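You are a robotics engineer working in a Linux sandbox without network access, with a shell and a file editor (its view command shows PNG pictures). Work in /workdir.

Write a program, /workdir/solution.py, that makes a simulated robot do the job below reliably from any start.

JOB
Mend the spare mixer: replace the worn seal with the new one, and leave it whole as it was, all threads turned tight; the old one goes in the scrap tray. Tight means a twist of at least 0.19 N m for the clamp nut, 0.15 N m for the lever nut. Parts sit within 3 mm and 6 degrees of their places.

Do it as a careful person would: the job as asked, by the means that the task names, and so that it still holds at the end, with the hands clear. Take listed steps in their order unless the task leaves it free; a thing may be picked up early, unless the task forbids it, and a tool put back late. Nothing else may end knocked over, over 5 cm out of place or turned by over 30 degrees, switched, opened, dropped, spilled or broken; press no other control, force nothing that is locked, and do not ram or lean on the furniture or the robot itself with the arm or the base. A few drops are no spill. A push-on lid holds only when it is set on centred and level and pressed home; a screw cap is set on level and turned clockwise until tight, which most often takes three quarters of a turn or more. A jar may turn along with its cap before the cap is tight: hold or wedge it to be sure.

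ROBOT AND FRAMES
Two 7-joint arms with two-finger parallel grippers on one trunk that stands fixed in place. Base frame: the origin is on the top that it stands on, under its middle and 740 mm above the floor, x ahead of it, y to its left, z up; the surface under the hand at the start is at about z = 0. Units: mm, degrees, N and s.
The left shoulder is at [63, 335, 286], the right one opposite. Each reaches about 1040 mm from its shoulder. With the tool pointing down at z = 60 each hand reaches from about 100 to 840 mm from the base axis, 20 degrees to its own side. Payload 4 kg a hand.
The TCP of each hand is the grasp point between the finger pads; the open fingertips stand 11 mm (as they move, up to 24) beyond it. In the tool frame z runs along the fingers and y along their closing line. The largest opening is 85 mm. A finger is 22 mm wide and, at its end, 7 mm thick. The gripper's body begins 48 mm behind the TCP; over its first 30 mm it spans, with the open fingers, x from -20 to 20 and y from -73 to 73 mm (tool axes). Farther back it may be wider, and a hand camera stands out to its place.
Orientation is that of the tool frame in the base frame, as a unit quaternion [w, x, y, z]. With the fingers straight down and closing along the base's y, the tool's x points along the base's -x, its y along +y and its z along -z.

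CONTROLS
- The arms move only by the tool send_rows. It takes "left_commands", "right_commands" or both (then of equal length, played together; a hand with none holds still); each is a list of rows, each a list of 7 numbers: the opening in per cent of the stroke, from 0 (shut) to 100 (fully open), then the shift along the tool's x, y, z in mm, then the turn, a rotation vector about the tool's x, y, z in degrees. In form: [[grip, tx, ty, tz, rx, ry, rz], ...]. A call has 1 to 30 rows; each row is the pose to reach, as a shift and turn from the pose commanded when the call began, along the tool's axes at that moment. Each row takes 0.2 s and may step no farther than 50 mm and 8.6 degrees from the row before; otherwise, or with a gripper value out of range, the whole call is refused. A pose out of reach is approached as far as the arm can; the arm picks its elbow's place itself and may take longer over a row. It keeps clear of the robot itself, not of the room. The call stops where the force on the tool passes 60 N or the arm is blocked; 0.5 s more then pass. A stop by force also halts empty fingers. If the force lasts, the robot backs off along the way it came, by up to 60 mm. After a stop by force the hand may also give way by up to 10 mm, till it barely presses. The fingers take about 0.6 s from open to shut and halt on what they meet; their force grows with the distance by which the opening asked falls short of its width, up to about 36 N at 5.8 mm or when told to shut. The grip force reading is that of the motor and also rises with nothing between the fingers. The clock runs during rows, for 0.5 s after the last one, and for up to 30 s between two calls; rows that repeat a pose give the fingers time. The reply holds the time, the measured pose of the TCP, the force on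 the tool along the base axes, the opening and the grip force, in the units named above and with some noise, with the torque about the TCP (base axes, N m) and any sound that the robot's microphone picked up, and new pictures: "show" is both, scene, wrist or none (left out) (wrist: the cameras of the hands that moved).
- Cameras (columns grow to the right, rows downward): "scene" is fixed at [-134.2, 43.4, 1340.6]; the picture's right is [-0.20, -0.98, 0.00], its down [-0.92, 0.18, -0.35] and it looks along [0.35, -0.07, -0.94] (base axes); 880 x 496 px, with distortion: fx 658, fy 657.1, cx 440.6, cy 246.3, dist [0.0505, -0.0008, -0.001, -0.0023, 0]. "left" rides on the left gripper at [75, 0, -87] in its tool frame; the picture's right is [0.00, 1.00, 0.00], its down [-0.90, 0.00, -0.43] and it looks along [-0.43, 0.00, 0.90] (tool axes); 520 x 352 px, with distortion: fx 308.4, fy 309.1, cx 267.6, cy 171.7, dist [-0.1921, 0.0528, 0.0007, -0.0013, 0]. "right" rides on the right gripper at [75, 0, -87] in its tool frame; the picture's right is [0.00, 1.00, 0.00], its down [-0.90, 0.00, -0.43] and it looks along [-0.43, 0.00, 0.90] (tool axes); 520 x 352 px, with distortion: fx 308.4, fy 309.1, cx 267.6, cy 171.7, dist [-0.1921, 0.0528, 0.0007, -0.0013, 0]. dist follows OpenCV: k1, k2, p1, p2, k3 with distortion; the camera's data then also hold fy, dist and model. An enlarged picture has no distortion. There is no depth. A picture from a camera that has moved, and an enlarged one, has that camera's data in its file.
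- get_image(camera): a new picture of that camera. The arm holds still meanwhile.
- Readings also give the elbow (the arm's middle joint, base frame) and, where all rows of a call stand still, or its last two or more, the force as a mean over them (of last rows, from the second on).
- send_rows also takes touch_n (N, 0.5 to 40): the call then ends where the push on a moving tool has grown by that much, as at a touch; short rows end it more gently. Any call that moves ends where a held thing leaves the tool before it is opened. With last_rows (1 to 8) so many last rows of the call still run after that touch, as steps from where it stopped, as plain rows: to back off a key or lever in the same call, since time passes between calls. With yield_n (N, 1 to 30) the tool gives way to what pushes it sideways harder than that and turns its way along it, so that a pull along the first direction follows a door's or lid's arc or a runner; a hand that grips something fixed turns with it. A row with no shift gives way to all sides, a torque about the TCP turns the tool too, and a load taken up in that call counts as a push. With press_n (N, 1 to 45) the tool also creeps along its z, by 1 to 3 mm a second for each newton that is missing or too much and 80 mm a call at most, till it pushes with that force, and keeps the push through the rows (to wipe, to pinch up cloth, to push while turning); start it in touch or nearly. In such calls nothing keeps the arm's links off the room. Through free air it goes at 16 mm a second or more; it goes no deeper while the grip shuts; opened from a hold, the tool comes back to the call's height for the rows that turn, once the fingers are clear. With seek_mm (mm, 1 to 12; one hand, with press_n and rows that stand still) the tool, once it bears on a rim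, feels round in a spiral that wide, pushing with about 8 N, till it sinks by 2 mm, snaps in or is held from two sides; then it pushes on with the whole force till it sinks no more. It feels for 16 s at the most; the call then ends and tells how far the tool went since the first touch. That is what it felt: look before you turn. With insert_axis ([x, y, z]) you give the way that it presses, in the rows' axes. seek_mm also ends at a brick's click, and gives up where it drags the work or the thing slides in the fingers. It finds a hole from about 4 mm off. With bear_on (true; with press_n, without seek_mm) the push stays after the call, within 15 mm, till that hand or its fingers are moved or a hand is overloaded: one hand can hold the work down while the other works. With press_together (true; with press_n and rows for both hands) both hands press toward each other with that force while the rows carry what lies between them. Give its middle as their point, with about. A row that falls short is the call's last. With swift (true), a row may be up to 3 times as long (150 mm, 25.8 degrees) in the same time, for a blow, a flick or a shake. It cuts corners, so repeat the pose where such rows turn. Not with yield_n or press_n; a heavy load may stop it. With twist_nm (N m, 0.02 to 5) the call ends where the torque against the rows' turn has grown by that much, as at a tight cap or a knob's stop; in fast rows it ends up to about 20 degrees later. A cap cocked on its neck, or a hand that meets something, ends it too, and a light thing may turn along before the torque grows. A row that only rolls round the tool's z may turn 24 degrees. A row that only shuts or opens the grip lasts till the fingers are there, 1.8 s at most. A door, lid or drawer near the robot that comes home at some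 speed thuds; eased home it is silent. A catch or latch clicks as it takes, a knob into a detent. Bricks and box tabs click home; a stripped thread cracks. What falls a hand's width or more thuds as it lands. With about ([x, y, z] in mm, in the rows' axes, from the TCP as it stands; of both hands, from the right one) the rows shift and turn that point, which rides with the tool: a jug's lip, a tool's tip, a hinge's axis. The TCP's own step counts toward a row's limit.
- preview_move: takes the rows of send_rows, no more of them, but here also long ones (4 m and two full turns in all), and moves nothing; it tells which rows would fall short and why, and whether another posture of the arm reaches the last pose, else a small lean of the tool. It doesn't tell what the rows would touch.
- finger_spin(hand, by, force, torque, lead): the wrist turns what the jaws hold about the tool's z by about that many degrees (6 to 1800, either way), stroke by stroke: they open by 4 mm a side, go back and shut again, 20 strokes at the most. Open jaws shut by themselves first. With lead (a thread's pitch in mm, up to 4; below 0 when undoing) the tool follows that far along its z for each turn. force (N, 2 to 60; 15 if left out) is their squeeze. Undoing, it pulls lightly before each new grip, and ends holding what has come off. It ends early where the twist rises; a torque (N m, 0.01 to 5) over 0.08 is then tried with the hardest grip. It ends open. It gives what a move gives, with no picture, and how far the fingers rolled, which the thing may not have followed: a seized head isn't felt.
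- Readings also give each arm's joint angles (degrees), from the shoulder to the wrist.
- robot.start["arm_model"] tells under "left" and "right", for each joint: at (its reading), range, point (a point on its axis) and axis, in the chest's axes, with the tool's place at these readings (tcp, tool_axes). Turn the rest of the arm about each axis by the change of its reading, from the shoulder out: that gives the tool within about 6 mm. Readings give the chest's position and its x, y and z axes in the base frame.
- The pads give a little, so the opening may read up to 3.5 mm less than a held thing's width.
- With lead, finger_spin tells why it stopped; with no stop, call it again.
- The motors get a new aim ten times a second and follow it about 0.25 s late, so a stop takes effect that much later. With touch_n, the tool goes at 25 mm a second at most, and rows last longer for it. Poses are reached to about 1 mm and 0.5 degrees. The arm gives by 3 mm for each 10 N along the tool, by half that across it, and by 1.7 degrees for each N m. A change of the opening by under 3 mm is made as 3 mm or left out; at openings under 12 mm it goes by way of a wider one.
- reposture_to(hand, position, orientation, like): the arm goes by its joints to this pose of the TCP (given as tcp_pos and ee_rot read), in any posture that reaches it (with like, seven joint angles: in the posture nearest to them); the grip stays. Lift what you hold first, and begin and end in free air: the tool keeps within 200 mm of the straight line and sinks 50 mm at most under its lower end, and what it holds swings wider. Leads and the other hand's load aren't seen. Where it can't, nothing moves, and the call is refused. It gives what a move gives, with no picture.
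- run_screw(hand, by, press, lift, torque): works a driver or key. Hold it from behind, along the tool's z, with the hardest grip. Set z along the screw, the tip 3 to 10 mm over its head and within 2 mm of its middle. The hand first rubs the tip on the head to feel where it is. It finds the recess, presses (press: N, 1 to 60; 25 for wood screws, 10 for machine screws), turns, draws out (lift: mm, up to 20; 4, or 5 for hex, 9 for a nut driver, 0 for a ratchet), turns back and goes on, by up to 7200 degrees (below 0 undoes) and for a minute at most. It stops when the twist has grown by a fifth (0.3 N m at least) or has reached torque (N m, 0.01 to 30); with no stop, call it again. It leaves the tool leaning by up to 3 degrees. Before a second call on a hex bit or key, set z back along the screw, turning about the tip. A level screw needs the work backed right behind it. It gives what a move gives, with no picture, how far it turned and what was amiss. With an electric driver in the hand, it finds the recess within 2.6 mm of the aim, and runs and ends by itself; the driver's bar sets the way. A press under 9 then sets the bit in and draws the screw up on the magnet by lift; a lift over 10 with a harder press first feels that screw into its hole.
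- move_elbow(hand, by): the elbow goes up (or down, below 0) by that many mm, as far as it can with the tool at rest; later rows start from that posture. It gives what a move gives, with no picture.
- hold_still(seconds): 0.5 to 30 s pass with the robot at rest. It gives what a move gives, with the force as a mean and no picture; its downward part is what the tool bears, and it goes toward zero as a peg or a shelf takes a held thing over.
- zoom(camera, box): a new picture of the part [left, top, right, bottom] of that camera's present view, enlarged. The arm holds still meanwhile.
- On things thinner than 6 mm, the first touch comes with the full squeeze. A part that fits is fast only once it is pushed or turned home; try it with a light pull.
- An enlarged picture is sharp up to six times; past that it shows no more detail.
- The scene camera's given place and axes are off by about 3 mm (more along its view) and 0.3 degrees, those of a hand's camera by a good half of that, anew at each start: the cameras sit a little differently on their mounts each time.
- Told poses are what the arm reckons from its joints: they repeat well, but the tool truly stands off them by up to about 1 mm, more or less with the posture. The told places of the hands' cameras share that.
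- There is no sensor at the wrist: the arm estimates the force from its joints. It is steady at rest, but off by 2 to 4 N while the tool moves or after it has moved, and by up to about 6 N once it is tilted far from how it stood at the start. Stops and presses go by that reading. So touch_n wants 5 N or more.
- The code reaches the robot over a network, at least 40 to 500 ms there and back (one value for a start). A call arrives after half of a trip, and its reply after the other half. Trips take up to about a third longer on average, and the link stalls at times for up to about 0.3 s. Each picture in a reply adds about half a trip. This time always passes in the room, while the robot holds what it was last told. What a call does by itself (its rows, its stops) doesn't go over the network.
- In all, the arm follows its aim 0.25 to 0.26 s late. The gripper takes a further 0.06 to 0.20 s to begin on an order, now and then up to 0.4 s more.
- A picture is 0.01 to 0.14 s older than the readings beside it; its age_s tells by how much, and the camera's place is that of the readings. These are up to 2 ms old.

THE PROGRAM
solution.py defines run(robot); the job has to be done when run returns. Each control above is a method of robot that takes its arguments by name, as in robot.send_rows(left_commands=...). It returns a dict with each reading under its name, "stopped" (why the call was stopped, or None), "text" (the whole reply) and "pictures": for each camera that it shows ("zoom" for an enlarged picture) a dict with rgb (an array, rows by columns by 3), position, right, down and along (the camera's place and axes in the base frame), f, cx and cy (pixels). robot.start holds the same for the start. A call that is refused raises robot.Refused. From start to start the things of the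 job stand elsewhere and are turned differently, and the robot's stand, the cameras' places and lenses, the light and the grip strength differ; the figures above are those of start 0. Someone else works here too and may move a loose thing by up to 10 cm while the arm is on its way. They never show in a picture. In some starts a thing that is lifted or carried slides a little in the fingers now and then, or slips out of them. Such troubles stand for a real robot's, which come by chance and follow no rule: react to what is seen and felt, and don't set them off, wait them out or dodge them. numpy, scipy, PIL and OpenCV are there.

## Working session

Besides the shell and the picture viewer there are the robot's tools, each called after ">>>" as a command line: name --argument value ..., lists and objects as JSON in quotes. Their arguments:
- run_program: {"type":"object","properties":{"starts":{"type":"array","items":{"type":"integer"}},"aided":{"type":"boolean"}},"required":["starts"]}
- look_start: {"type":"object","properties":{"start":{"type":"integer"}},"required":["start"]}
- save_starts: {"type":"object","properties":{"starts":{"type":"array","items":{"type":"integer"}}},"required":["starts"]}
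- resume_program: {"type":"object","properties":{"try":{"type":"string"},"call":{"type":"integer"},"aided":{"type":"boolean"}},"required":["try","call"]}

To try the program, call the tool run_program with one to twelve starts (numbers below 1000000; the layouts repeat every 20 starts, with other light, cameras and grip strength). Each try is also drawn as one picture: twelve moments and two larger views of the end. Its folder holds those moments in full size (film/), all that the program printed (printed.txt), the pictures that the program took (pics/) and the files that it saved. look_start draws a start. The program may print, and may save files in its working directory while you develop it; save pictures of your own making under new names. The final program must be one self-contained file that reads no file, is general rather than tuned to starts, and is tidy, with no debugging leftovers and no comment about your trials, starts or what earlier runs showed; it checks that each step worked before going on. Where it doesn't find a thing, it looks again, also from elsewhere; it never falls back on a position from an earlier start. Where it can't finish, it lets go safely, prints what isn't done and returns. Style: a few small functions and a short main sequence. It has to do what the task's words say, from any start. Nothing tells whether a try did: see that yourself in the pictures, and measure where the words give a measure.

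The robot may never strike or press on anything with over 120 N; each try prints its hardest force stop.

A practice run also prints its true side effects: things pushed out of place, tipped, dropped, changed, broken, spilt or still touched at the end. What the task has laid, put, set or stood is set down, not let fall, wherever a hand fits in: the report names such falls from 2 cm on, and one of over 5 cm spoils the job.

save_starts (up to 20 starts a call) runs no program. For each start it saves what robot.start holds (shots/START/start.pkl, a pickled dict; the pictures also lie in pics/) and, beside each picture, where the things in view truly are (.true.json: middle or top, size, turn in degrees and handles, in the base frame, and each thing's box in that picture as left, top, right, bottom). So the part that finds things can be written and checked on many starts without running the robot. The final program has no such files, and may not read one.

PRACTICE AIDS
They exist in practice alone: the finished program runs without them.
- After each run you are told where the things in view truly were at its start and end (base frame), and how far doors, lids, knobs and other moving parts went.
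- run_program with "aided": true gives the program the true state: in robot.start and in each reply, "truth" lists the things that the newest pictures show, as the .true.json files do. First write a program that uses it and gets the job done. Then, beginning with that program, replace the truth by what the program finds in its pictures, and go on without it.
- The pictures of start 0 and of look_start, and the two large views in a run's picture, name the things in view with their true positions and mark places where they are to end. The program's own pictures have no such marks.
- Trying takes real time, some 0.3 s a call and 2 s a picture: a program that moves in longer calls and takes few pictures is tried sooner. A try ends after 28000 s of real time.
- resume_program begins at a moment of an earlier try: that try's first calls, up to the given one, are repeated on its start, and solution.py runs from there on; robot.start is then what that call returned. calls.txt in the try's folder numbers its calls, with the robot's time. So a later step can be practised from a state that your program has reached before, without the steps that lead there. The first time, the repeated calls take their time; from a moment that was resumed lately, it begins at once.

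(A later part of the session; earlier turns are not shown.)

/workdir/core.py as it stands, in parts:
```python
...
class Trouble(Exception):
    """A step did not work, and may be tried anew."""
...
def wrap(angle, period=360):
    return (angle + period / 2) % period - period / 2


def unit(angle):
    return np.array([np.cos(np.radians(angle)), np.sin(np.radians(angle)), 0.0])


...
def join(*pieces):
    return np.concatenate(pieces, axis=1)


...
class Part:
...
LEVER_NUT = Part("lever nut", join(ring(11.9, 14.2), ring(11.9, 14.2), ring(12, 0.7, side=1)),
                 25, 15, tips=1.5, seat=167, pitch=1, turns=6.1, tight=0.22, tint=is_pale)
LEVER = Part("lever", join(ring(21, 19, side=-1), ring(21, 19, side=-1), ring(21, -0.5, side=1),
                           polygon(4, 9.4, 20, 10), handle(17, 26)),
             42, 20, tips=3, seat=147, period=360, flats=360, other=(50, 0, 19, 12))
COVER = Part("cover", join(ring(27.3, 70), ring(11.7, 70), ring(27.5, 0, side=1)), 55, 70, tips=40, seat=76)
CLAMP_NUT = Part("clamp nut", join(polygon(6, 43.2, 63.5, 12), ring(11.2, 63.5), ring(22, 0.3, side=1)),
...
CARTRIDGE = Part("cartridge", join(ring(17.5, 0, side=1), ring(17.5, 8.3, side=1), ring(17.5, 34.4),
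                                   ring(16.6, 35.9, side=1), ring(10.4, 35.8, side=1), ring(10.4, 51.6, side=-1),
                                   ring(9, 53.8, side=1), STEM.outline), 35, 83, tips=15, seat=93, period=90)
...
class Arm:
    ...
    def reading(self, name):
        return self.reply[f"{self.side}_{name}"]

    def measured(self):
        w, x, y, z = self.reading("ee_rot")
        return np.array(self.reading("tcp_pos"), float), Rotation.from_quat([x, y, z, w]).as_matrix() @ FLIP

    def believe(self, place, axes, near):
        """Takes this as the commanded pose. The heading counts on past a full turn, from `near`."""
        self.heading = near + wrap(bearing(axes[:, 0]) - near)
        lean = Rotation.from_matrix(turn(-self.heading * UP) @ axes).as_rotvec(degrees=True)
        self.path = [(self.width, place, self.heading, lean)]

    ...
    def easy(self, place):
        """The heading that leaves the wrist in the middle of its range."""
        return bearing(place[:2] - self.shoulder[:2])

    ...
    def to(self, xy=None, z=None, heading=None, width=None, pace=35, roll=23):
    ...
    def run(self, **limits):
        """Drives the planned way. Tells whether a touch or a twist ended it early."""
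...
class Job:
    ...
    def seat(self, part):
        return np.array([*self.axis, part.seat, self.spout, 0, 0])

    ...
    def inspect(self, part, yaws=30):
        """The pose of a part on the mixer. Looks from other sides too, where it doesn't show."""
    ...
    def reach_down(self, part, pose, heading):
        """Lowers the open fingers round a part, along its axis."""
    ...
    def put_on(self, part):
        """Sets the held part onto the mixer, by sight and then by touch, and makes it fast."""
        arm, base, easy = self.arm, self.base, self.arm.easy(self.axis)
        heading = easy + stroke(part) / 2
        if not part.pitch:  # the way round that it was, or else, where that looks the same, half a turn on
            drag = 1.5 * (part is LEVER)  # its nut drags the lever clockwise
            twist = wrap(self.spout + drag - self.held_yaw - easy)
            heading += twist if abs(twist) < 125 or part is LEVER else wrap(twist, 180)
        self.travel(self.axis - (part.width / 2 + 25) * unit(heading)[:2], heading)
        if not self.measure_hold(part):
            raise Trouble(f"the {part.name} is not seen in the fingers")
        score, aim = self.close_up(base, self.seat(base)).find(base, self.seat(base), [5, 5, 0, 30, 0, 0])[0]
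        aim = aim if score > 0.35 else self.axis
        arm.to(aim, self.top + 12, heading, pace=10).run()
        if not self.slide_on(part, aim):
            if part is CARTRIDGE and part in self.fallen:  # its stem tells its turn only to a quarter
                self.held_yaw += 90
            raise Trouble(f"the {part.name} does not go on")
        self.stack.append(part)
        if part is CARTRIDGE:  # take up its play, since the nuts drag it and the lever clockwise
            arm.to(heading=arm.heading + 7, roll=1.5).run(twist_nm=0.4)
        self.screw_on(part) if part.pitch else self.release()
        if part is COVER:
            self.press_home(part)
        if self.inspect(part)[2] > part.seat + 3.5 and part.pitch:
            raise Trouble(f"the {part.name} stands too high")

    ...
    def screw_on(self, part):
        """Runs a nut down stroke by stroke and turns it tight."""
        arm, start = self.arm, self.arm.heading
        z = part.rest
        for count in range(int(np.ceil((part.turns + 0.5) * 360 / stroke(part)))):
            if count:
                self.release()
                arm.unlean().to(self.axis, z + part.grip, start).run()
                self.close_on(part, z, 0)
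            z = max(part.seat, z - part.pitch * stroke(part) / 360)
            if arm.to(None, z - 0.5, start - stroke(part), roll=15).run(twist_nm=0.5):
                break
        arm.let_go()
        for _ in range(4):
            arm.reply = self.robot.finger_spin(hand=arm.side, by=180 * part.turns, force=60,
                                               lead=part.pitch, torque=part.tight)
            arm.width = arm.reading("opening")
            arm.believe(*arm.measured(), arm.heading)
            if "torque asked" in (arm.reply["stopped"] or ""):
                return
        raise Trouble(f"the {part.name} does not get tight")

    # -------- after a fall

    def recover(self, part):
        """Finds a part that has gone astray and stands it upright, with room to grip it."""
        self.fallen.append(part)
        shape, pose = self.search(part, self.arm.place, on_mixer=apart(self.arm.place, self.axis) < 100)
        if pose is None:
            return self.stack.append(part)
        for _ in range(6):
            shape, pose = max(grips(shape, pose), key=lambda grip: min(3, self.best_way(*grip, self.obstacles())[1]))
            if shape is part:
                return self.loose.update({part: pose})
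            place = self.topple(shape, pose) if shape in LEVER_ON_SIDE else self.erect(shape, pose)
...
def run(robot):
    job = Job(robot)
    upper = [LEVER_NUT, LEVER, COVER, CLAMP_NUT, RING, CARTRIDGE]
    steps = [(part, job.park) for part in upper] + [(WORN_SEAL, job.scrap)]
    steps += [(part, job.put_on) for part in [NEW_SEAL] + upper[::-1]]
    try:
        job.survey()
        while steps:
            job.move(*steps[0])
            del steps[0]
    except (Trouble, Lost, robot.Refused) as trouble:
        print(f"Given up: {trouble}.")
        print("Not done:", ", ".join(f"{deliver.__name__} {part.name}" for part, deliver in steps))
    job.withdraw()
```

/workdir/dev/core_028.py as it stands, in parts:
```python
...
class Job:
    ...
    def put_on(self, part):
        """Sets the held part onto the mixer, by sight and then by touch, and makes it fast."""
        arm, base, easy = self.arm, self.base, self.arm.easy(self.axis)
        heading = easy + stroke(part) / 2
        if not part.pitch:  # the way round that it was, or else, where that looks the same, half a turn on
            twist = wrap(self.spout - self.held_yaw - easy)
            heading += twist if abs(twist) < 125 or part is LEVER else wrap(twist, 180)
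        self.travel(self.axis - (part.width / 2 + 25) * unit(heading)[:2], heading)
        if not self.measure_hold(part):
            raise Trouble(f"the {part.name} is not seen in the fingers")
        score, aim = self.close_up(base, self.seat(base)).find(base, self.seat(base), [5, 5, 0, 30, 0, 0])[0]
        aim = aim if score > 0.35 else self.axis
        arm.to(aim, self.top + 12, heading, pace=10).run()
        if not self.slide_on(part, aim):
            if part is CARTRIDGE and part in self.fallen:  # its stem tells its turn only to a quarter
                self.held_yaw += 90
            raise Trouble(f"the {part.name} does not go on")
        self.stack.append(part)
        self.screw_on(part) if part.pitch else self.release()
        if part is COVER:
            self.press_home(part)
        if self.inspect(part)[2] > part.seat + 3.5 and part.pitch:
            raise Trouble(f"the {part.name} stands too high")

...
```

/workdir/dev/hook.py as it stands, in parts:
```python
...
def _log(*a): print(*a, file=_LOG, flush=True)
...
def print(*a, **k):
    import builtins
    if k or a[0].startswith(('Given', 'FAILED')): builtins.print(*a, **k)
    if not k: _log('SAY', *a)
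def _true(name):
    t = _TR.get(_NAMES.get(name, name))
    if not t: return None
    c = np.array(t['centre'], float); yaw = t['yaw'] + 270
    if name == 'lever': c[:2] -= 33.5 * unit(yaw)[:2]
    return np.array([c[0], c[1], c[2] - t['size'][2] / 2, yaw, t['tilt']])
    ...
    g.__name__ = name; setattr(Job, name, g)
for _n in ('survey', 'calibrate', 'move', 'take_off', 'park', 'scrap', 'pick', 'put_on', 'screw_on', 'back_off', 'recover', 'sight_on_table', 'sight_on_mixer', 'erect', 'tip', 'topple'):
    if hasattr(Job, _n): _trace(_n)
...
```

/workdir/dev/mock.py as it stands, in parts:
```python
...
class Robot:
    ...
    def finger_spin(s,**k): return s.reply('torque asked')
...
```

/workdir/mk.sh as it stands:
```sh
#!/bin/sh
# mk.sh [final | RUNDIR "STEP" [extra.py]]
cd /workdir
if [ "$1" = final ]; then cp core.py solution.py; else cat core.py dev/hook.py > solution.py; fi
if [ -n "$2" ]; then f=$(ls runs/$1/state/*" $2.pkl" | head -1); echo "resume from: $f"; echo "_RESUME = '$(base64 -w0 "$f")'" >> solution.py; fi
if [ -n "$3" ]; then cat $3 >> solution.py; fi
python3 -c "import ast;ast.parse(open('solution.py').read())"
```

```bash
cd /workdir && python3 - <<'E'
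s=open('core.py').read()
def rep(a,b):
    global s
    assert s.count(a)==1,(a,s.count(a))
    s=s.replace(a,b)
rep('''            drag = 1.5 * (part is LEVER)  # its nut drags the lever clockwise
            twist = wrap(self.spout + drag - self.held_yaw - easy)
''','''            twist = wrap(self.spout - self.held_yaw - easy)
''')
rep('''        if part is CARTRIDGE:  # take up its play, since the nuts drag it and the lever clockwise
            arm.to(heading=arm.heading + 7, roll=1.5).run(twist_nm=0.4)
''','')
rep('''COVER = Part("cover"''','''HANDLE = replace(LEVER, name="lever's handle", width=19, height=30, tips=15)
COVER = Part("cover"''')
rep('''        raise Trouble(f"the {part.name} does not get tight")

''','''        raise Trouble(f"the {part.name} does not get tight")

    def centre_lever(self):
        """Brings the lever back over the spout between the fingers, where tightening its nut has dragged it aside."""
        arm, pose = self.arm, self.seat(LEVER) + [*(70 * unit(self.spout)), 0, 0, 0]
        for leeway in (1, 1.5, 2, 3):
            if abs(wrap(self.inspect(LEVER)[3] - self.spout)) < leeway:
                return
            self.reach_down(HANDLE, pose, arm.easy(pose) + wrap(self.spout - arm.easy(pose), 180))
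            arm.to(width=HANDLE.width).run()
            arm.to(width=HANDLE.width + 14).run()
        raise Trouble("the lever does not stay over the spout")

''')
rep('''            del steps[0]
    except''','''            del steps[0]
        job.centre_lever()
    except''')
rep('''print("Not done:", ", ".join(f"{deliver.__name__} {part.name}" for part, deliver in steps))''',
'''print("Not done:", *(f"{deliver.__name__} {part.name}," for part, deliver in steps), "centre lever")''')
open('core.py','w').write(s)
h=open('dev/hook.py').read()
h=h.replace("'tip', 'topple'):","'tip', 'topple', 'centre_lever'):")
open('dev/hook.py','w').write(h)
E
cat > dev/x_probe.py <<'E'

_centre = Job.centre_lever
def _st(tag):
    _log('STATE', tag, {n: _true(n) for n in ('lever nut', 'lever', 'cartridge', 'clamp nut', 'new seal')})
def centre_lever(self):
    _st('before'); _centre(self); _st('after')
    arm = self.arm
    self.reach_down(LEVER_NUT, self.seat(LEVER_NUT), arm.easy(self.axis))
    arm.reply = self.robot.finger_spin(hand=arm.side, by=60, force=60, lead=1, torque=0.15)
    arm.width = arm.reading("opening"); arm.believe(*arm.measured(), arm.heading)
    self.inspect(LEVER); _st('probed')
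Job.centre_lever = centre_lever
E
./mk.sh && cd dev && (timeout 550 python3 mock.py 1 | tail -15 | cut -c1-250); awk 'length>120' ../core.py
```

```text
(no output)
```

```bash
cd /workdir/dev && cat mock.py | head -120; time timeout 300 python3 mock.py 1; echo rc $?; ls -t | head -5
```

```text
"""smoke test: ideal robot, vision stubbed. python3 mock.py [seed]"""
import sys,os,pickle,runpy,glob,numpy as np
from scipy.spatial.transform import Rotation as R
os.makedirs('/tmp/mock',exist_ok=True);os.chdir('/tmp/mock');os.system('rm -rf log.txt rec state')
G=runpy.run_path('/workdir/solution.py');G=G['run'].__globals__
rng=np.random.default_rng(int(sys.argv[1]) if len(sys.argv)>1 else 0)
start=pickle.load(open(sorted(glob.glob('/workdir/shots/0/start.pkl'))[0],'rb'))
def frames():
    f=sys._getframe()
    while f: yield f; f=f.f_back
def ctx(name): return next((f for f in frames() if f.f_code.co_name==name),None)
class Refused(Exception): pass
class Robot:
    Refused=Refused
    def __init__(s):
        s.start=start;s.w={'left':85,'right':85};s.t=0
        s.p={h:np.array(start[h+'_tcp_pos'],float) for h in s.w};s.R={h:R.from_quat(np.roll(start[h+'_ee_rot'],-1)) for h in s.w}
    def reply(s,stopped=None,text='',**k):
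        r=dict(stopped=stopped,text=text,time_s=round(s.t,1),**k)
        for h in s.w: r.update({h+'_tcp_pos':s.p[h].round(1).tolist(),h+'_ee_rot':np.roll(s.R[h].as_quat(),1).tolist(),h+'_opening':s.w[h],h+'_ft_force':[0,0,0],h+'_moment':[0,0,0],h+'_finger_force':0,h+'_joint angles':[0,20,0,0,0,60,0]})
        return r
    def send_rows(s,left_commands=None,right_commands=None,show=None,**k):
        h='left' if left_commands else 'right';rows=np.array(left_commands or right_commands,float);assert 1<=len(rows)<=30
        last=np.zeros(7)
        for row in rows:
            d=np.linalg.norm(row[1:4]-last[1:4]);a=np.degrees((R.from_rotvec(row[4:],degrees=True)*R.from_rotvec(last[4:],degrees=True).inv()).magnitude())
            assert 0<=row[0]<=100.001 and d<=50 and (a<=8.6 or a<=24 and abs(row[4:6]-last[4:6]).max()<1e-6),(row,last);last=row
        s.p[h]=s.p[h]+s.R[h].apply(last[1:4]);s.R[h]=s.R[h]*R.from_rotvec(last[4:],degrees=True);s.t+=0.2*len(rows)+0.6
        f=ctx('close_on');s.w[h]=last[0]*0.85 or (f.f_locals['part'].width-1 if f else s.w[h])
        return s.reply(text='heard: snap' if ctx('press_home') else '')
    def reposture_to(s,hand,position,orientation,like):
        s.p[hand]=np.array(position);s.R[hand]=R.from_quat(np.roll(orientation,-1));s.t+=5;return s.reply()
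    def finger_spin(s,**k): return s.reply('torque asked')
    def get_image(s,camera): return s.reply(pictures={camera:start['pictures'][camera]})
    def zoom(s,camera,box): return s.reply(pictures={'zoom':start['pictures'][camera]})
def find(self,part,guess,reach,tries=3):
    pose=np.array(guess,float);sc=0.8
    if ctx('survey') and reach[0]>100: pose[:2]={'mixer':(279,-120),'new seal':(215,46),'scrap tray':(349,111)}[part.name]
    if ctx('survey') and part.name=='lever': pose[3]=180
    if ctx('sight_on_table'): sc=rng.uniform(0.3,0.75 if part.fallen else 0.85);pose[3]=rng.uniform(-180,180)
    if ctx('sight_on_mixer'): sc=rng.uniform(0.2,0.65);pose[4:]=rng.uniform(-1,1,2)*reach[4]
    if ctx('measure_hold') and reach[5]: pose[4:]=rng.normal(0,[0.2,2])
    return [(sc,pose)]
G['_find' if '_find' in G else 'x']=find
if '_find' not in G or G['_find'] is not find or 'x' in G: G['View'].find=find
G['_changes' if '_changes' in G else 'changes']=lambda *a:[np.array([rng.uniform(150,400),rng.uniform(-100,300),0])][:rng.integers(0,4)]
sys.path[:0]=['/workdir/dev'];from st import state
j=state('022_start100',1);G['bare_table']=lambda v:(j['bare'],np.array(j['clutter']))
if '_SCALE' in G: G['_S']['rng']=rng
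G['run'](Robot())
rc 0
x_probe.py
hook.py
s12.py
s11.py
core_035.py
real	0m10.157s
user	0m10.106s
sys	0m0.308s
```

```bash
cd /workdir && tail -6 /tmp/mock/log.txt | cut -c1-200; ./mk.sh "" "" dev/x_probe.py && cd dev && python3 mock.py 1; tail -12 /tmp/mock/log.txt | cut -c1-200
```

```text
  FIND 373 inspect lever nut [0.8] [ 279. -120.  167.  180.    0.    0.]  0.0s
== centre_lever t=602.0 call=373
[374] t=603.0 inspect l  p=[279.0, -120.0, 222.0] F=[0, 0, 0] Mz=0 w=85.0 gf=0 j=[0, 20, 0, 0, 0, 60, 0] 
  FIND 375 inspect lever [0.8] [ 279. -120.  147.  180.    0.    0.]  0.0s
[376] t=604.8 withdraw l  p=[279.0, -120.0, 320.0] F=[0, 0, 0] Mz=0 w=85.0 gf=0 j=[0, 20, 0, 0, 0, 60, 0] 
END 604.8 {'lever nut': None, 'lever': None, 'cover': None, 'clamp nut': None, 'thrust ring': None, 'cartridge': None, 'new seal': None, 'worn seal': None}
  FIND 375 inspect lever [0.8] [ 279. -120.  147.  180.    0.    0.]  0.0s
STATE after {'lever nut': None, 'lever': None, 'cartridge': None, 'clamp nut': None, 'new seal': None}
[376] t=603.8 reach_down l  p=[279.0, -120.0, 222.0] F=[0, 0, 0] Mz=0 w=39.0 gf=0 j=[0, 20, 0, 0, 0, 60, 0] 
[377] t=604.6 reach_down l  p=[279.0, -120.0, 212.0] F=[0, 0, 0] Mz=0 w=39.0 gf=0 j=[0, 20, 0, 0, 0, 60, 0] 
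[378] t=606.0 reach_down l {'touch_n': 7} p=[279.0, -120.0, 192.6] F=[0, 0, 0] Mz=0 w=39.0 gf=0 j=[0, 20, 0, 0, 0, 60, 0] 
[379] t=606.0 centre_lever l finger_spin{'by': 60, 'force': 60, 'lead': 1, 'torque': 0.15} p=[279.0, -120.0, 192.6] F=[0, 0, 0] Mz=0 w=39.0 gf=0 j=[0, 20, 0, 0, 0, 60, 0] STOP torque asked
   >> 
[380] t=607.4 inspect l  p=[279.0, -120.0, 222.0] F=[0, 0, 0] Mz=0 w=85.0 gf=0 j=[0, 20, 0, 0, 0, 60, 0] 
  FIND 381 inspect lever [0.8] [ 279. -120.  147.  180.    0.    0.]  0.0s
STATE probed {'lever nut': None, 'lever': None, 'cartridge': None, 'clamp nut': None, 'new seal': None}
[382] t=609.2 withdraw l  p=[279.0, -120.0, 320.0] F=[0, 0, 0] Mz=0 w=85.0 gf=0 j=[0, 20, 0, 0, 0, 60, 0] 
END 609.2 {'lever nut': None, 'lever': None, 'cover': None, 'clamp nut': None, 'thrust ring': None, 'cartridge': None, 'new seal': None, 'worn seal': None}
```

>>> run_program --starts '[320,321,322,323,324,325,326,327]' --aided true

```text
start 320: the program ran to its end; ended at 840 s after 397 calls; force stops 0; side effects: none; picture: runs/036_start320/film.png
truly, at the start (base frame, mm): new seal middle [215.0, 46.0, 22.0], turned -119.0 degrees; mixer lever middle [246.0, -120.0, 162.0], turned -90.0 degrees; chrome cover middle [279.0, -120.0, 111.0], turned -90.0 degrees; lever nut middle [279.0, -120.0, 174.0], turned -90.0 degrees; scrap tray top [349.0, 111.0, 4.0], turned -105.0 degrees; scrap tray middle [349.0, 111.0, 13.0], turned -105.0 degrees; yellow plum jar middle [289.0, -380.0, 35.0], turned -90.0 degrees; spare mixer leaflet middle [538.0, -109.0, 133.0], turned -91.0 degrees; glass lid middle [309.0, -290.0, 7.0], turned -90.0 degrees; glass lid middle [379.0, -380.0, 7.0], turned -90.0 degrees; cherry jar middle [199.0, -385.0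, 35.0], turned -90.0 degrees; yellow plum jar middle [284.0, -470.0, 35.0], turned -90.0 degrees; glass lid middle [219.0, -295.0, 7.0], turned -90.0 degrees; glass lid middle [374.0, -475.0, 7.0], turned -90.0 degrees; seal stand middle [215.0, 46.0, 9.0], turned 61.0 degrees; cherry jar middle [194.0, -475.0, 35.0], turned -90.0 degrees
truly, at the end (base frame, mm): mixer cartridge middle [279.0, -120.0, 135.0], turned -91.0 degrees; mixer lever middle [246.0, -120.0, 162.0], turned -91.0 degrees; chrome cover middle [279.0, -120.0, 111.0], turned -90.0 degrees; lever nut middle [279.0, -120.0, 174.0], turned 115.0 degrees; worn seal middle [354.0, 110.0, 8.0], turned -39.0 degrees; scrap tray top [350.0, 111.0, 4.0], turned -105.0 degrees; spare mixer leaflet middle [538.0, -109.0, 133.0], turned -91.0 degrees; glass lid middle [309.0, -290.0, 7.0], turned -90.0 degrees; seal stand middle [215.0, 46.0, 9.0], turned 61.0 degrees; glass lid middle [219.0, -295.0, 7.0], turned -90.0 degrees; preserving rack middle [289.0, -640.0, 15.0], turned -90.0 degrees; yellow plum jar middle [284.0, -470.0, 35.0], turned -90.0 degrees; preserving leaflet middle [546.0, -640.0, 133.0], turned -90.0 degrees; yellow plum jar middle [289.0, -380.0, 35.0], turned -90.0 degrees; cherry jar middle [194.0, -475.0, 35.0], turned -90.0 degrees; scrap tray middle [350.0, 111.0, 13.0], turned -105.0 degrees

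start 321: the program ran to its end; ended at 1052 s after 457 calls; force stops 0; side effects: none; picture: runs/036_start321/film.png
truly, at the start (base frame, mm): new seal middle [146.0, 138.0, 22.0], turned -58.0 degrees; mixer lever middle [246.0, -20.0, 162.0], turned -90.0 degrees; chrome cover middle [279.0, -20.0, 111.0], turned -90.0 degrees; lever nut middle [279.0, -20.0, 174.0], turned -90.0 degrees; scrap tray top [363.0, 148.0, 4.0], turned -79.0 degrees; spare mixer leaflet middle [550.0, -24.0, 133.0], turned -90.0 degrees; glass lid middle [309.0, -190.0, 7.0], turned -90.0 degrees; yellow plum jar middle [289.0, -280.0, 35.0], turned -90.0 degrees; glass lid middle [219.0, -195.0, 7.0], turned -90.0 degrees; glass lid middle [379.0, -280.0, 7.0], turned -90.0 degrees; cherry jar middle [199.0, -285.0, 35.0], turned -90.0 degrees; scrap tray middle [363.0, 148.0, 13.0], turned -79.0 degrees; yellow plum jar middle [284.0, -370.0, 35.0], turned -90.0 degrees
truly, at the end (base frame, mm): mixer lever middle [246.0, -18.0, 162.0], turned -93.0 degrees; chrome cover middle [279.0, -20.0, 111.0], turned -91.0 degrees; lever nut middle [279.0, -20.0, 174.0], turned 112.0 degrees; worn seal middle [367.0, 148.0, 8.0], turned -19.0 degrees; scrap tray top [363.0, 148.0, 4.0], turned -79.0 degrees; spare mixer leaflet middle [550.0, -24.0, 133.0], turned -90.0 degrees; glass lid middle [309.0, -190.0, 7.0], turned -90.0 degrees; glass lid middle [219.0, -195.0, 7.0], turned -90.0 degrees; scrap tray middle [363.0, 148.0, 13.0], turned -79.0 degrees; seal stand middle [145.0, 138.0, 9.0], turned 122.0 degrees; preserving rack middle [289.0, -540.0, 15.0], turned -90.0 degrees; yellow plum jar middle [289.0, -280.0, 35.0], turned -90.0 degrees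; preserving leaflet middle [546.0, -540.0, 133.0], turned -90.0 degrees; cherry jar middle [199.0, -285.0, 35.0], turned -90.0 degrees; glass lid middle [379.0, -280.0, 7.0], turned -90.0 degrees; yellow plum jar middle [284.0, -370.0, 35.0], turned -90.0 degrees

start 322: the program ran to its end; ended at 878 s after 438 calls; force stops 0; side effects: none; picture: runs/036_start322/film.png
truly, at the start (base frame, mm): new seal middle [217.0, 153.0, 22.0], turned -83.0 degrees; mixer lever middle [296.0, -20.0, 162.0], turned -90.0 degrees; chrome cover middle [329.0, -20.0, 111.0], turned -90.0 degrees; lever nut middle [329.0, -20.0, 174.0], turned -90.0 degrees; scrap tray top [393.0, 211.0, 4.0], turned -68.0 degrees; scrap tray middle [393.0, 211.0, 13.0], turned -68.0 degrees; seal stand middle [217.0, 153.0, 9.0], turned 97.0 degrees; spare mixer leaflet middle [585.0, 7.0, 133.0], turned -89.0 degrees; glass lid middle [359.0, -190.0, 7.0], turned -90.0 degrees; yellow plum jar middle [339.0, -280.0, 35.0], turned -90.0 degrees; glass lid middle [269.0, -195.0, 7.0], turned -90.0 degrees; cherry jar middle [249.0, -285.0, 35.0], turned -90.0 degrees; glass lid middle [429.0, -280.0, 7.0], turned -90.0 degrees
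truly, at the end (base frame, mm): mixer cartridge middle [329.0, -20.0, 135.0], turned -90.0 degrees; mixer lever middle [297.0, -20.0, 162.0], turned -90.0 degrees; chrome cover middle [329.0, -20.0, 111.0], turned -90.0 degrees; lever nut middle [329.0, -20.0, 174.0], turned 113.0 degrees; worn seal middle [394.0, 211.0, 8.0], turned -15.0 degrees; scrap tray top [393.0, 211.0, 4.0], turned -68.0 degrees; spare mixer leaflet middle [585.0, 7.0, 133.0], turned -89.0 degrees; glass lid middle [359.0, -190.0, 7.0], turned -90.0 degrees; glass lid middle [269.0, -195.0, 7.0], turned -90.0 degrees; seal stand middle [216.0, 153.0, 9.0], turned 97.0 degrees; preserving rack middle [339.0, -540.0, 15.0], turned -90.0 degrees; yellow plum jar middle [339.0, -280.0, 35.0], turned -90.0 degrees; scrap tray middle [393.0, 211.0, 13.0], turned -68.0 degrees; cherry jar middle [249.0, -285.0, 35.0], turned -90.0 degrees; glass lid middle [429.0, -280.0, 7.0], turned -90.0 degrees; preserving leaflet middle [596.0, -540.0, 133.0], turned -90.0 degrees

start 323: the program ran to its end; ended at 885 s after 410 calls; force stops 0; side effects: none; picture: runs/036_start323/film.png
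truly, at the start (base frame, mm): new seal middle [156.0, 6.0, 22.0], turned -71.0 degrees; mixer lever middle [246.0, -120.0, 162.0], turned -90.0 degrees; chrome cover middle [279.0, -120.0, 111.0], turned -90.0 degrees; lever nut middle [279.0, -120.0, 174.0], turned -90.0 degrees; scrap tray top [345.0, 117.0, 4.0], turned -87.0 degrees; spare mixer leaflet middle [540.0, -127.0, 133.0], turned -88.0 degrees; scrap tray middle [345.0, 117.0, 13.0], turned -87.0 degrees; yellow plum jar middle [289.0, -380.0, 35.0], turned -90.0 degrees; glass lid middle [309.0, -290.0, 7.0], turned -90.0 degrees; glass lid middle [219.0, -295.0, 7.0], turned -90.0 degrees; cherry jar middle [199.0, -385.0, 35.0], turned -90.0 degrees
truly, at the end (base frame, mm): mixer cartridge middle [279.0, -120.0, 135.0], turned -90.0 degrees; mixer lever middle [246.0, -120.0, 162.0], turned -91.0 degrees; chrome cover middle [279.0, -120.0, 111.0], turned -90.0 degrees; lever nut middle [279.0, -120.0, 174.0], turned 108.0 degrees; worn seal middle [351.0, 117.0, 8.0], turned -21.0 degrees; scrap tray top [346.0, 117.0, 4.0], turned -87.0 degrees; spare mixer leaflet middle [540.0, -127.0, 133.0], turned -88.0 degrees; glass lid middle [309.0, -290.0, 7.0], turned -90.0 degrees; seal stand middle [155.0, 5.0, 9.0], turned 109.0 degrees; glass lid middle [219.0, -295.0, 7.0], turned -90.0 degrees; preserving rack middle [289.0, -640.0, 15.0], turned -90.0 degrees; yellow plum jar middle [284.0, -470.0, 35.0], turned -90.0 degrees; preserving leaflet middle [546.0, -640.0, 133.0], turned -90.0 degrees; yellow plum jar middle [289.0, -380.0, 35.0], turned -90.0 degrees; cherry jar middle [194.0, -475.0, 35.0], turned -90.0 degrees; cherry jar middle [199.0, -385.0, 35.0], turned -90.0 degrees

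start 324: the program ran to its end; ended at 981 s after 422 calls; force stops 0; side effects: none; picture: runs/036_start324/film.png
truly, at the start (base frame, mm): new seal middle [122.0, -16.0, 22.0], turned -109.0 degrees; mixer lever middle [246.0, -120.0, 162.0], turned -90.0 degrees; chrome cover middle [279.0, -120.0, 111.0], turned -90.0 degrees; lever nut middle [279.0, -120.0, 174.0], turned -90.0 degrees; scrap tray top [348.0, 2.0, 4.0], turned -11.0 degrees; spare mixer leaflet middle [536.0, -22.0, 133.0], turned -91.0 degrees; yellow plum jar middle [289.0, -380.0, 35.0], turned -90.0 degrees; cherry jar middle [199.0, -385.0, 35.0], turned -90.0 degrees; glass lid middle [309.0, -290.0, 7.0], turned -90.0 degrees; yellow plum jar middle [284.0, -470.0, 35.0], turned -90.0 degrees; glass lid middle [379.0, -380.0, 7.0], turned -90.0 degrees; glass lid middle [219.0, -295.0, 7.0], turned -90.0 degrees; cherry jar middle [194.0, -475.0, 35.0], turned -90.0 degrees; glass lid middle [374.0, -475.0, 7.0], turned -90.0 degrees; scrap tray middle [348.0, 2.0, 13.0], turned -11.0 degrees
truly, at the end (base frame, mm): mixer lever middle [246.0, -119.0, 162.0], turned -92.0 degrees; chrome cover middle [279.0, -120.0, 111.0], turned 123.0 degrees; lever nut middle [279.0, -120.0, 174.0], turned 112.0 degrees; worn seal middle [348.0, 0.0, 8.0], turned -126.0 degrees; scrap tray top [348.0, 2.0, 4.0], turned -11.0 degrees; scrap tray middle [348.0, 2.0, 13.0], turned -11.0 degrees; glass lid middle [309.0, -290.0, 7.0], turned -90.0 degrees; spare mixer leaflet middle [536.0, -22.0, 133.0], turned -91.0 degrees; glass lid middle [219.0, -295.0, 7.0], turned -90.0 degrees; seal stand middle [121.0, -17.0, 9.0], turned 71.0 degrees; preserving rack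 middle [289.0, -640.0, 15.0], turned -90.0 degrees; yellow plum jar middle [284.0, -470.0, 35.0], turned -90.0 degrees; preserving leaflet middle [546.0, -640.0, 133.0], turned -90.0 degrees; yellow plum jar middle [289.0, -380.0, 35.0], turned -90.0 degrees; cherry jar middle [194.0, -475.0, 35.0], turned -90.0 degrees; cherry jar middle [199.0, -385.0, 35.0], turned -90.0 degrees

start 325: the program ran to its end; ended at 825 s after 398 calls; force stops 0; side effects: none; picture: runs/036_start325/film.png
truly, at the start (base frame, mm): new seal middle [329.0, 37.0, 22.0], turned -53.0 degrees; mixer lever middle [346.0, -120.0, 162.0], turned -90.0 degrees; chrome cover middle [379.0, -120.0, 111.0], turned -90.0 degrees; lever nut middle [379.0, -120.0, 174.0], turned -90.0 degrees; scrap tray top [466.0, 68.0, 4.0], turned -120.0 degrees; yellow plum jar middle [389.0, -380.0, 35.0], turned -90.0 degrees; cherry jar middle [299.0, -385.0, 35.0], turned -90.0 degrees; glass lid middle [409.0, -290.0, 7.0], turned -90.0 degrees; glass lid middle [319.0, -295.0, 7.0], turned -90.0 degrees; yellow plum jar middle [384.0, -470.0, 35.0], turned -90.0 degrees; glass lid middle [479.0, -380.0, 7.0], turned -90.0 degrees; cherry jar middle [294.0, -475.0, 35.0], turned -90.0 degrees; glass lid middle [474.0, -475.0, 7.0], turned -90.0 degrees; spare mixer leaflet middle [653.0, -137.0, 133.0], turned -90.0 degrees; seal stand middle [329.0, 37.0, 9.0], turned 127.0 degrees; scrap tray middle [466.0, 68.0, 13.0], turned -120.0 degrees
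truly, at the end (base frame, mm): mixer lever middle [346.0, -120.0, 162.0], turned -90.0 degrees; chrome cover middle [379.0, -120.0, 111.0], turned -90.0 degrees; lever nut middle [379.0, -120.0, 174.0], turned 130.0 degrees; worn seal middle [467.0, 70.0, 8.0], turned -64.0 degrees; scrap tray top [467.0, 68.0, 4.0], turned -120.0 degrees; seal stand middle [328.0, 37.0, 9.0], turned 127.0 degrees; glass lid middle [409.0, -290.0, 7.0], turned -90.0 degrees; spare mixer leaflet middle [653.0, -137.0, 133.0], turned -90.0 degrees; glass lid middle [319.0, -295.0, 7.0], turned -90.0 degrees; cherry jar middle [294.0, -475.0, 35.0], turned -90.0 degrees; scrap tray middle [467.0, 68.0, 13.0], turned -120.0 degrees; preserving rack middle [389.0, -640.0, 15.0], turned -90.0 degrees; yellow plum jar middle [389.0, -380.0, 35.0], turned -90.0 degrees; yellow plum jar middle [384.0, -470.0, 35.0], turned -90.0 degrees; cherry jar middle [299.0, -385.0, 35.0], turned -90.0 degrees; glass lid middle [479.0, -380.0, 7.0], turned -90.0 degrees

start 326: the program ran to its end; ended at 938 s after 407 calls; force stops 0; side effects: none; picture: runs/036_start326/film.png
truly, at the start (base frame, mm): new seal middle [302.0, 83.0, 22.0], turned -97.0 degrees; mixer lever middle [296.0, -70.0, 162.0], turned -90.0 degrees; chrome cover middle [329.0, -70.0, 111.0], turned -90.0 degrees; lever nut middle [329.0, -70.0, 174.0], turned -90.0 degrees; scrap tray top [413.0, 168.0, 4.0], turned -94.0 degrees; spare mixer leaflet middle [597.0, -98.0, 133.0], turned -90.0 degrees; glass lid middle [359.0, -240.0, 7.0], turned -90.0 degrees; yellow plum jar middle [339.0, -330.0, 35.0], turned -90.0 degrees; seal stand middle [302.0, 83.0, 9.0], turned 83.0 degrees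; scrap tray middle [413.0, 168.0, 13.0], turned -94.0 degrees; glass lid middle [429.0, -330.0, 7.0], turned -90.0 degrees; glass lid middle [269.0, -245.0, 7.0], turned -90.0 degrees; cherry jar middle [249.0, -335.0, 35.0], turned -90.0 degrees; yellow plum jar middle [334.0, -420.0, 35.0], turned -90.0 degrees; glass lid middle [424.0, -425.0, 7.0], turned -90.0 degrees; cherry jar middle [244.0, -425.0, 35.0], turned -90.0 degrees
truly, at the end (base frame, mm): mixer cartridge middle [329.0, -70.0, 135.0], turned -92.0 degrees; mixer lever middle [296.0, -69.0, 162.0], turned -93.0 degrees; chrome cover middle [329.0, -70.0, 111.0], turned -90.0 degrees; lever nut middle [329.0, -70.0, 174.0], turned 120.0 degrees; worn seal middle [414.0, 167.0, 8.0], turned -36.0 degrees; scrap tray top [413.0, 168.0, 4.0], turned -94.0 degrees; seal stand middle [302.0, 83.0, 9.0], turned 83.0 degrees; spare mixer leaflet middle [597.0, -98.0, 133.0], turned -90.0 degrees; glass lid middle [359.0, -240.0, 7.0], turned -90.0 degrees; glass lid middle [269.0, -245.0, 7.0], turned -90.0 degrees; preserving rack middle [339.0, -590.0, 15.0], turned -90.0 degrees; yellow plum jar middle [339.0, -330.0, 35.0], turned -90.0 degrees; cherry jar middle [249.0, -335.0, 35.0], turned -90.0 degrees; cherry jar middle [244.0, -425.0, 35.0], turned -90.0 degrees; yellow plum jar middle [334.0, -420.0, 35.0], turned -90.0 degrees; scrap tray middle [413.0, 168.0, 13.0], turned -94.0 degrees

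start 327: the program ran to its end; ended at 1043 s after 472 calls; force stops 0; side effects: none; picture: runs/036_start327/film.png
truly, at the start (base frame, mm): new seal middle [228.0, -45.0, 22.0], turned -91.0 degrees; mixer lever middle [346.0, -120.0, 162.0], turned -90.0 degrees; chrome cover middle [379.0, -120.0, 111.0], turned -90.0 degrees; lever nut middle [379.0, -120.0, 174.0], turned -90.0 degrees; scrap tray top [440.0, 127.0, 4.0], turned -95.0 degrees; yellow plum jar middle [389.0, -380.0, 35.0], turned -90.0 degrees; glass lid middle [409.0, -290.0, 7.0], turned -90.0 degrees; glass lid middle [479.0, -380.0, 7.0], turned -90.0 degrees; cherry jar middle [299.0, -385.0, 35.0], turned -90.0 degrees; yellow plum jar middle [384.0, -470.0, 35.0], turned -90.0 degrees; glass lid middle [319.0, -295.0, 7.0], turned -90.0 degrees; glass lid middle [474.0, -475.0, 7.0], turned -90.0 degrees; scrap tray middle [440.0, 127.0, 13.0], turned -95.0 degrees; cherry jar middle [294.0, -475.0, 35.0], turned -90.0 degrees; spare mixer leaflet middle [649.0, -62.0, 133.0], turned -89.0 degrees; seal stand middle [228.0, -45.0, 9.0], turned 89.0 degrees
truly, at the end (base frame, mm): mixer cartridge middle [379.0, -119.0, 135.0], turned -92.0 degrees; mixer lever middle [347.0, -118.0, 162.0], turned -92.0 degrees; chrome cover middle [379.0, -120.0, 111.0], turned -90.0 degrees; lever nut middle [379.0, -119.0, 174.0], turned 180.0 degrees; worn seal middle [442.0, 127.0, 8.0], turned -38.0 degrees; scrap tray top [440.0, 127.0, 4.0], turned -95.0 degrees; glass lid middle [409.0, -290.0, 7.0], turned -90.0 degrees; seal stand middle [228.0, -45.0, 9.0], turned 89.0 degrees; spare mixer leaflet middle [652.0, -71.0, 133.0], turned -90.0 degrees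; glass lid middle [319.0, -295.0, 7.0], turned -90.0 degrees; cherry jar middle [294.0, -475.0, 35.0], turned -90.0 degrees; preserving rack middle [389.0, -640.0, 15.0], turned -90.0 degrees; yellow plum jar middle [384.0, -470.0, 35.0], turned -90.0 degrees; yellow plum jar middle [389.0, -380.0, 35.0], turned -90.0 degrees; cherry jar middle [299.0, -385.0, 35.0], turned -90.0 degrees; scrap tray middle [440.0, 127.0, 13.0], turned -95.0 degrees
```

```bash
cd /workdir; for r in runs/036*; do echo "== $r"; grep -h "^SAY" $r/log.txt | cut -c1-200; sed -n '/== centre_lever/,$p' $r/log.txt | grep -E "FIND|centre_lever l|rolled" | cut -c1-170; grep "^STATE" $r/log.txt | python3 -c "
import sys,re
from numpy import array
for l in sys.stdin:
    tag=l.split()[1]; d=eval(l[l.index('{'):]); print(tag, 'nut',d['lever nut'][3],'lever',d['lever'][[0,1,3]],'cart',d['cartridge'][3],'clamp',d['clamp nut'][3])"; done
```

```text
== runs/036_start320
  FIND 390 inspect lever [0.58, 0.58, 0.51] [ 279.9 -121.1  149.3  179.5    0.     0. ] err=[ 0.4 -1.1  2.3] -0.5 tilt=0.0 0.4s
[394] t=835.6 centre_lever l finger_spin{'by': 60, 'force': 60, 'lead': 1, 'torque': 0.15} p=[279.1, -120.3, 191.5] F=[0.6, -0.2, -1.9] Mz=-0.02 w=38.8 gf=0.1 j=[60, 31, 
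   >> fingers rolled: 2.0
  FIND 396 inspect lever [0.59, 0.55, 0.52] [ 280.9 -121.2  150.3  178.8    0.     0. ] err=[ 1.4 -0.6  3.3] -0.2 tilt=0.0 0.4s
before nut 386.0 lever [ 279.5 -120.   180. ] cart 180.0 clamp 386.0
after nut 386.0 lever [ 279.5 -120.   180. ] cart 180.0 clamp 386.0
probed nut 385.0 lever [ 279.5 -120.6  179. ] cart 179.0 clamp 386.0
== runs/036_start321
SAY lever: the lever does not go on
  FIND 443 inspect lever [0.7, 0.63, 0.55] [277.6 -20.6 150.3 176.6   0.    0. ] err=[-1.8 -0.9  3.3] -0.4 tilt=0.0 0.3s
[447] t=1025.4 centre_lever l  p=[208.1, -19.1, 186.2] F=[-0.2, 1.1, -1.1] Mz=0.12 w=20.0 gf=3.0 j=[101, 21, 46, 110, -18, 56, -45] 
[448] t=1026.8 centre_lever l  p=[208.1, -19.1, 186.1] F=[0.0, 0.9, -1.2] Mz=0.11 w=32.9 gf=0.1 j=[101, 21, 46, 110, -18, 56, -45] 
  FIND 450 inspect lever [0.66, 0.59, 0.55] [277.7 -20.7 150.5 179.1   0.    0. ] err=[-0.8 -1.7  3.5] -0.9 tilt=0.0 0.2s
[454] t=1047.0 centre_lever l finger_spin{'by': 60, 'force': 60, 'lead': 1, 'torque': 0.15} p=[277.6, -20.3, 192.4] F=[-0.2, 0.0, -0.3] Mz=0.01 w=38.5 gf=0.0 j=[58, 21, 0
   >> fingers rolled: 2.0
  FIND 456 inspect lever [0.67, 0.67, 0.61] [277.9 -21.4 150.6 176.2   0.    0. ] err=[-1.5 -1.7  3.6] -0.8 tilt=0.0 0.4s
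before nut 383.0 lever [279.5 -19.8 177. ] cart 178.0 clamp 332.0
after nut 385.0 lever [278.5 -19.  180. ] cart 181.0 clamp 332.0
probed nut 382.0 lever [279.5 -19.8 177. ] cart 178.0 clamp 332.0
== runs/036_start322
SAY cartridge: it slipped out of the fingers
  FIND 424 inspect lever [0.62, 0.62, 0.49] [331.3 -19.1 149.  177.1   0.    0. ] err=[1.8 0.  2. ] -0.9 tilt=0.0 0.4s
[428] t=854.6 centre_lever l  p=[260.3, -18.8, 186.9] F=[-0.6, 1.7, 0.0] Mz=0.06 w=20.0 gf=2.2 j=[73, 20, 17, 105, -7, 54, -51] 
[429] t=855.5 centre_lever l  p=[260.3, -18.7, 186.9] F=[-0.4, 2.2, 0.2] Mz=0.09 w=32.8 gf=0.1 j=[73, 20, 17, 105, -7, 54, -51] 
  FIND 431 inspect lever [0.64, 0.58, 0.53] [331.3 -19.4 149.8 178.8   0.    0. ] err=[1.8 0.2 2.8] -0.2 tilt=0.0 0.3s
[435] t=874.2 centre_lever l finger_spin{'by': 60, 'force': 60, 'lead': 1, 'torque': 0.15} p=[330.9, -19.9, 192.5] F=[-1.8, 1.2, -0.3] Mz=0.0 w=39.2 gf=0.2 j=[35, 26, -24
   >> fingers rolled: 2.0
  FIND 437 inspect lever [0.64, 0.57, 0.5] [331.8 -19.8 149.8 179.4   0.    0. ] err=[1.3 0.2 2.8] -0.6 tilt=0.0 0.4s
before nut 381.0 lever [329.5 -19.2 178. ] cart 178.0 clamp 337.0
after nut 383.0 lever [329.5 -19.6 179. ] cart 179.0 clamp 337.0
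probed nut 383.0 lever [330.5 -20.  180. ] cart 180.0 clamp 337.0
== runs/036_start323
  FIND 396 inspect lever [0.58, 0.56, 0.52] [ 280.8 -122.5  150.2  177.5    0.     0. ] err=[ 1.3 -2.3  3.2] -0.5 tilt=0.0 0.4s
[400] t=859.7 centre_lever l  p=[209.7, -120.2, 186.3] F=[-0.7, 1.2, 2.8] Mz=-0.07 w=20.1 gf=1.7 j=[76, 29, 7, 91, -3, 60, -67] 
[401] t=860.7 centre_lever l  p=[209.7, -120.1, 186.2] F=[-0.5, 1.3, 2.6] Mz=-0.06 w=32.7 gf=0.0 j=[76, 29, 7, 91, -3, 60, -67] 
  FIND 403 inspect lever [0.57, 0.54, 0.51] [ 280.5 -122.3  150.2  179.2    0.     0. ] err=[ 1.  -2.3  3.2] -0.8 tilt=0.0 0.3s
[407] t=880.3 centre_lever l finger_spin{'by': 60, 'force': 60, 'lead': 1, 'torque': 0.15} p=[280.1, -121.4, 192.3] F=[-0.4, 1.0, 0.4] Mz=-0.06 w=38.3 gf=0.0 j=[38, 39, -
   >> fingers rolled: 2.0
  FIND 409 inspect lever [0.58, 0.55, 0.51] [ 281.4 -122.5  150.4  178.6    0.     0. ] err=[ 1.9 -2.   3.4] -0.4 tilt=0.0 0.3s
before nut 378.0 lever [ 279.5 -120.2  178. ] cart 178.0 clamp 386.0
after nut 380.0 lever [ 279.5 -120.   180. ] cart 180.0 clamp 386.0
probed nut 378.0 lever [ 279.5 -120.6  179. ] cart 180.0 clamp 386.0
== runs/036_start324
SAY cover: it slipped out of the fingers
  FIND 408 inspect lever [0.6, 0.59, 0.5] [ 276.8 -119.3  147.4  177.3    0.     0. ] err=[-1.6  0.3  0.4] -1.7 tilt=0.0 0.3s
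[412] t=953.7 centre_lever l  p=[206.9, -118.6, 186.2] F=[-0.7, 0.0, -0.7] Mz=-0.13 w=20.0 gf=3.1 j=[111, 43, 69, 93, -41, 73, -33] 
[413] t=955.0 centre_lever l  p=[207.0, -118.6, 186.1] F=[-0.3, 0.1, -0.8] Mz=-0.13 w=32.8 gf=0.1 j=[111, 43, 69, 93, -41, 73, -33] 
  FIND 415 inspect lever [0.58, 0.56, 0.47] [ 277.4 -120.   149.5  178.6    0.     0. ] err=[-1.1 -0.4  2.5] -0.4 tilt=0.0 0.3s
[419] t=975.8 centre_lever l finger_spin{'by': 60, 'force': 60, 'lead': 1, 'torque': 0.15} p=[277.6, -119.6, 192.7] F=[0.9, -0.7, -0.8] Mz=-0.1 w=38.8 gf=0.0 j=[72, 31, 1
   >> fingers rolled: 2.0
  FIND 421 inspect lever [0.61, 0.59, 0.51] [ 277.2 -119.8  147.9  177.2    0.     0. ] err=[-2.3  0.4  0.9] -0.8 tilt=0.0 0.4s
before nut 382.0 lever [ 278.5 -119.6  179. ] cart 179.0 clamp 386.0
after nut 382.0 lever [ 278.5 -119.6  179. ] cart 179.0 clamp 386.0
probed nut 382.0 lever [ 279.5 -120.2  178. ] cart 179.0 clamp 386.0
== runs/036_start325
  FIND 391 inspect lever [0.61, 0.59, 0.5] [ 377.8 -120.2  149.6  179.     0.     0. ] err=[-1.7 -0.2  2.6] -1.0 tilt=0.0 0.4s
[395] t=820.9 centre_lever l finger_spin{'by': 60, 'force': 60, 'lead': 1, 'torque': 0.15} p=[378.1, -119.7, 192.2] F=[-1.3, 0.1, -0.1] Mz=0.04 w=38.7 gf=0.1 j=[78, 43, 4
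   >> fingers rolled: 2.0
  FIND 397 inspect lever [0.63, 0.62, 0.58] [ 377.9 -120.5  149.9  179.1    0.     0. ] err=[-1.6 -0.5  2.9] -0.9 tilt=0.0 0.3s
before nut 400.0 lever [ 379.5 -120.   180. ] cart 180.0 clamp 335.0
after nut 400.0 lever [ 379.5 -120.   180. ] cart 180.0 clamp 335.0
probed nut 400.0 lever [ 379.5 -120.   180. ] cart 180.0 clamp 335.0
== runs/036_start326
  FIND 393 inspect lever [0.63, 0.61, 0.61] [329.9 -72.3 149.9 176.4   0.    0. ] err=[ 0.4 -1.5  2.9] -0.6 tilt=0.0 0.3s
[397] t=910.5 centre_lever l  p=[259.7, -70.2, 186.0] F=[1.0, -2.2, 0.0] Mz=0.07 w=20.0 gf=4.2 j=[68, 25, 8, 97, -4, 57, -59] 
[398] t=911.7 centre_lever l  p=[259.6, -70.3, 186.0] F=[0.3, -2.2, 0.9] Mz=0.07 w=32.8 gf=0.0 j=[68, 25, 8, 97, -4, 57, -59] 
  FIND 400 inspect lever [0.64, 0.64, 0.6] [329.9 -72.3 150.2 179.2   0.    0. ] err=[ 0.4 -1.3  3.2] -0.8 tilt=0.0 0.4s
[404] t=932.6 centre_lever l finger_spin{'by': 60, 'force': 60, 'lead': 1, 'torque': 0.15} p=[329.3, -71.6, 192.8] F=[-0.7, -1.3, 0.6] Mz=-0.15 w=38.4 gf=0.0 j=[34, 34, -
   >> fingers rolled: 2.0
  FIND 406 inspect lever [0.62, 0.62, 0.61] [327.9 -69.2 144.3 177.    0.    0. ] err=[-1.6  1.5 -2.7] 0.0 tilt=0.0 0.3s
before nut 390.0 lever [329.5 -70.8 177. ] cart 178.0 clamp 334.0
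after nut 392.0 lever [329.5 -71.  180. ] cart 180.0 clamp 334.0
probed nut 390.0 lever [329.5 -70.8 177. ] cart 178.0 clamp 334.0
== runs/036_start327
SAY lever nut: it slipped out of the fingers
SAY lever nut: it slipped out of the fingers
SAY lever nut: it slipped out of the fingers
  FIND 458 inspect lever [0.59, 0.56, 0.46] [ 379.  -118.8  149.3  177.     0.     0. ] err=[-1.4  0.3  2.3] -1.0 tilt=0.0 0.5s
[462] t=1016.1 centre_lever l  p=[307.9, -118.7, 186.1] F=[0.3, -1.7, 0.8] Mz=0.08 w=19.9 gf=2.3 j=[57, 33, -5, 83, 3, 63, -63] 
[463] t=1017.3 centre_lever l  p=[307.9, -118.7, 186.1] F=[0.3, -1.6, 0.8] Mz=0.09 w=32.8 gf=0.0 j=[57, 33, -5, 83, 3, 63, -63] 
  FIND 465 inspect lever [0.62, 0.62, 0.59] [ 378.6 -118.8  149.1  178.5    0.     0. ] err=[-0.9  0.8  2.1] -0.5 tilt=0.0 0.3s
[469] t=1038.2 centre_lever l finger_spin{'by': 60, 'force': 60, 'lead': 1, 'torque': 0.15} p=[378.2, -119.9, 192.6] F=[-1.0, -0.6, 0.3] Mz=0.0 w=38.2 gf=0.0 j=[30, 46, -
   >> fingers rolled: 2.0
  FIND 471 inspect lever [0.6, 0.6, 0.59] [ 378.8 -118.9  149.2  177.3    0.     0. ] err=[-1.7  0.3  2.2] -0.7 tilt=0.0 0.3s
before nut 90.0 lever [ 380.5 -119.2  178. ] cart 178.0 clamp 336.0
after nut 92.0 lever [ 379.5 -119.6  179. ] cart 180.0 clamp 336.0
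probed nut 450.0 lever [ 380.5 -119.2  178. ] cart 178.0 clamp 336.0
```

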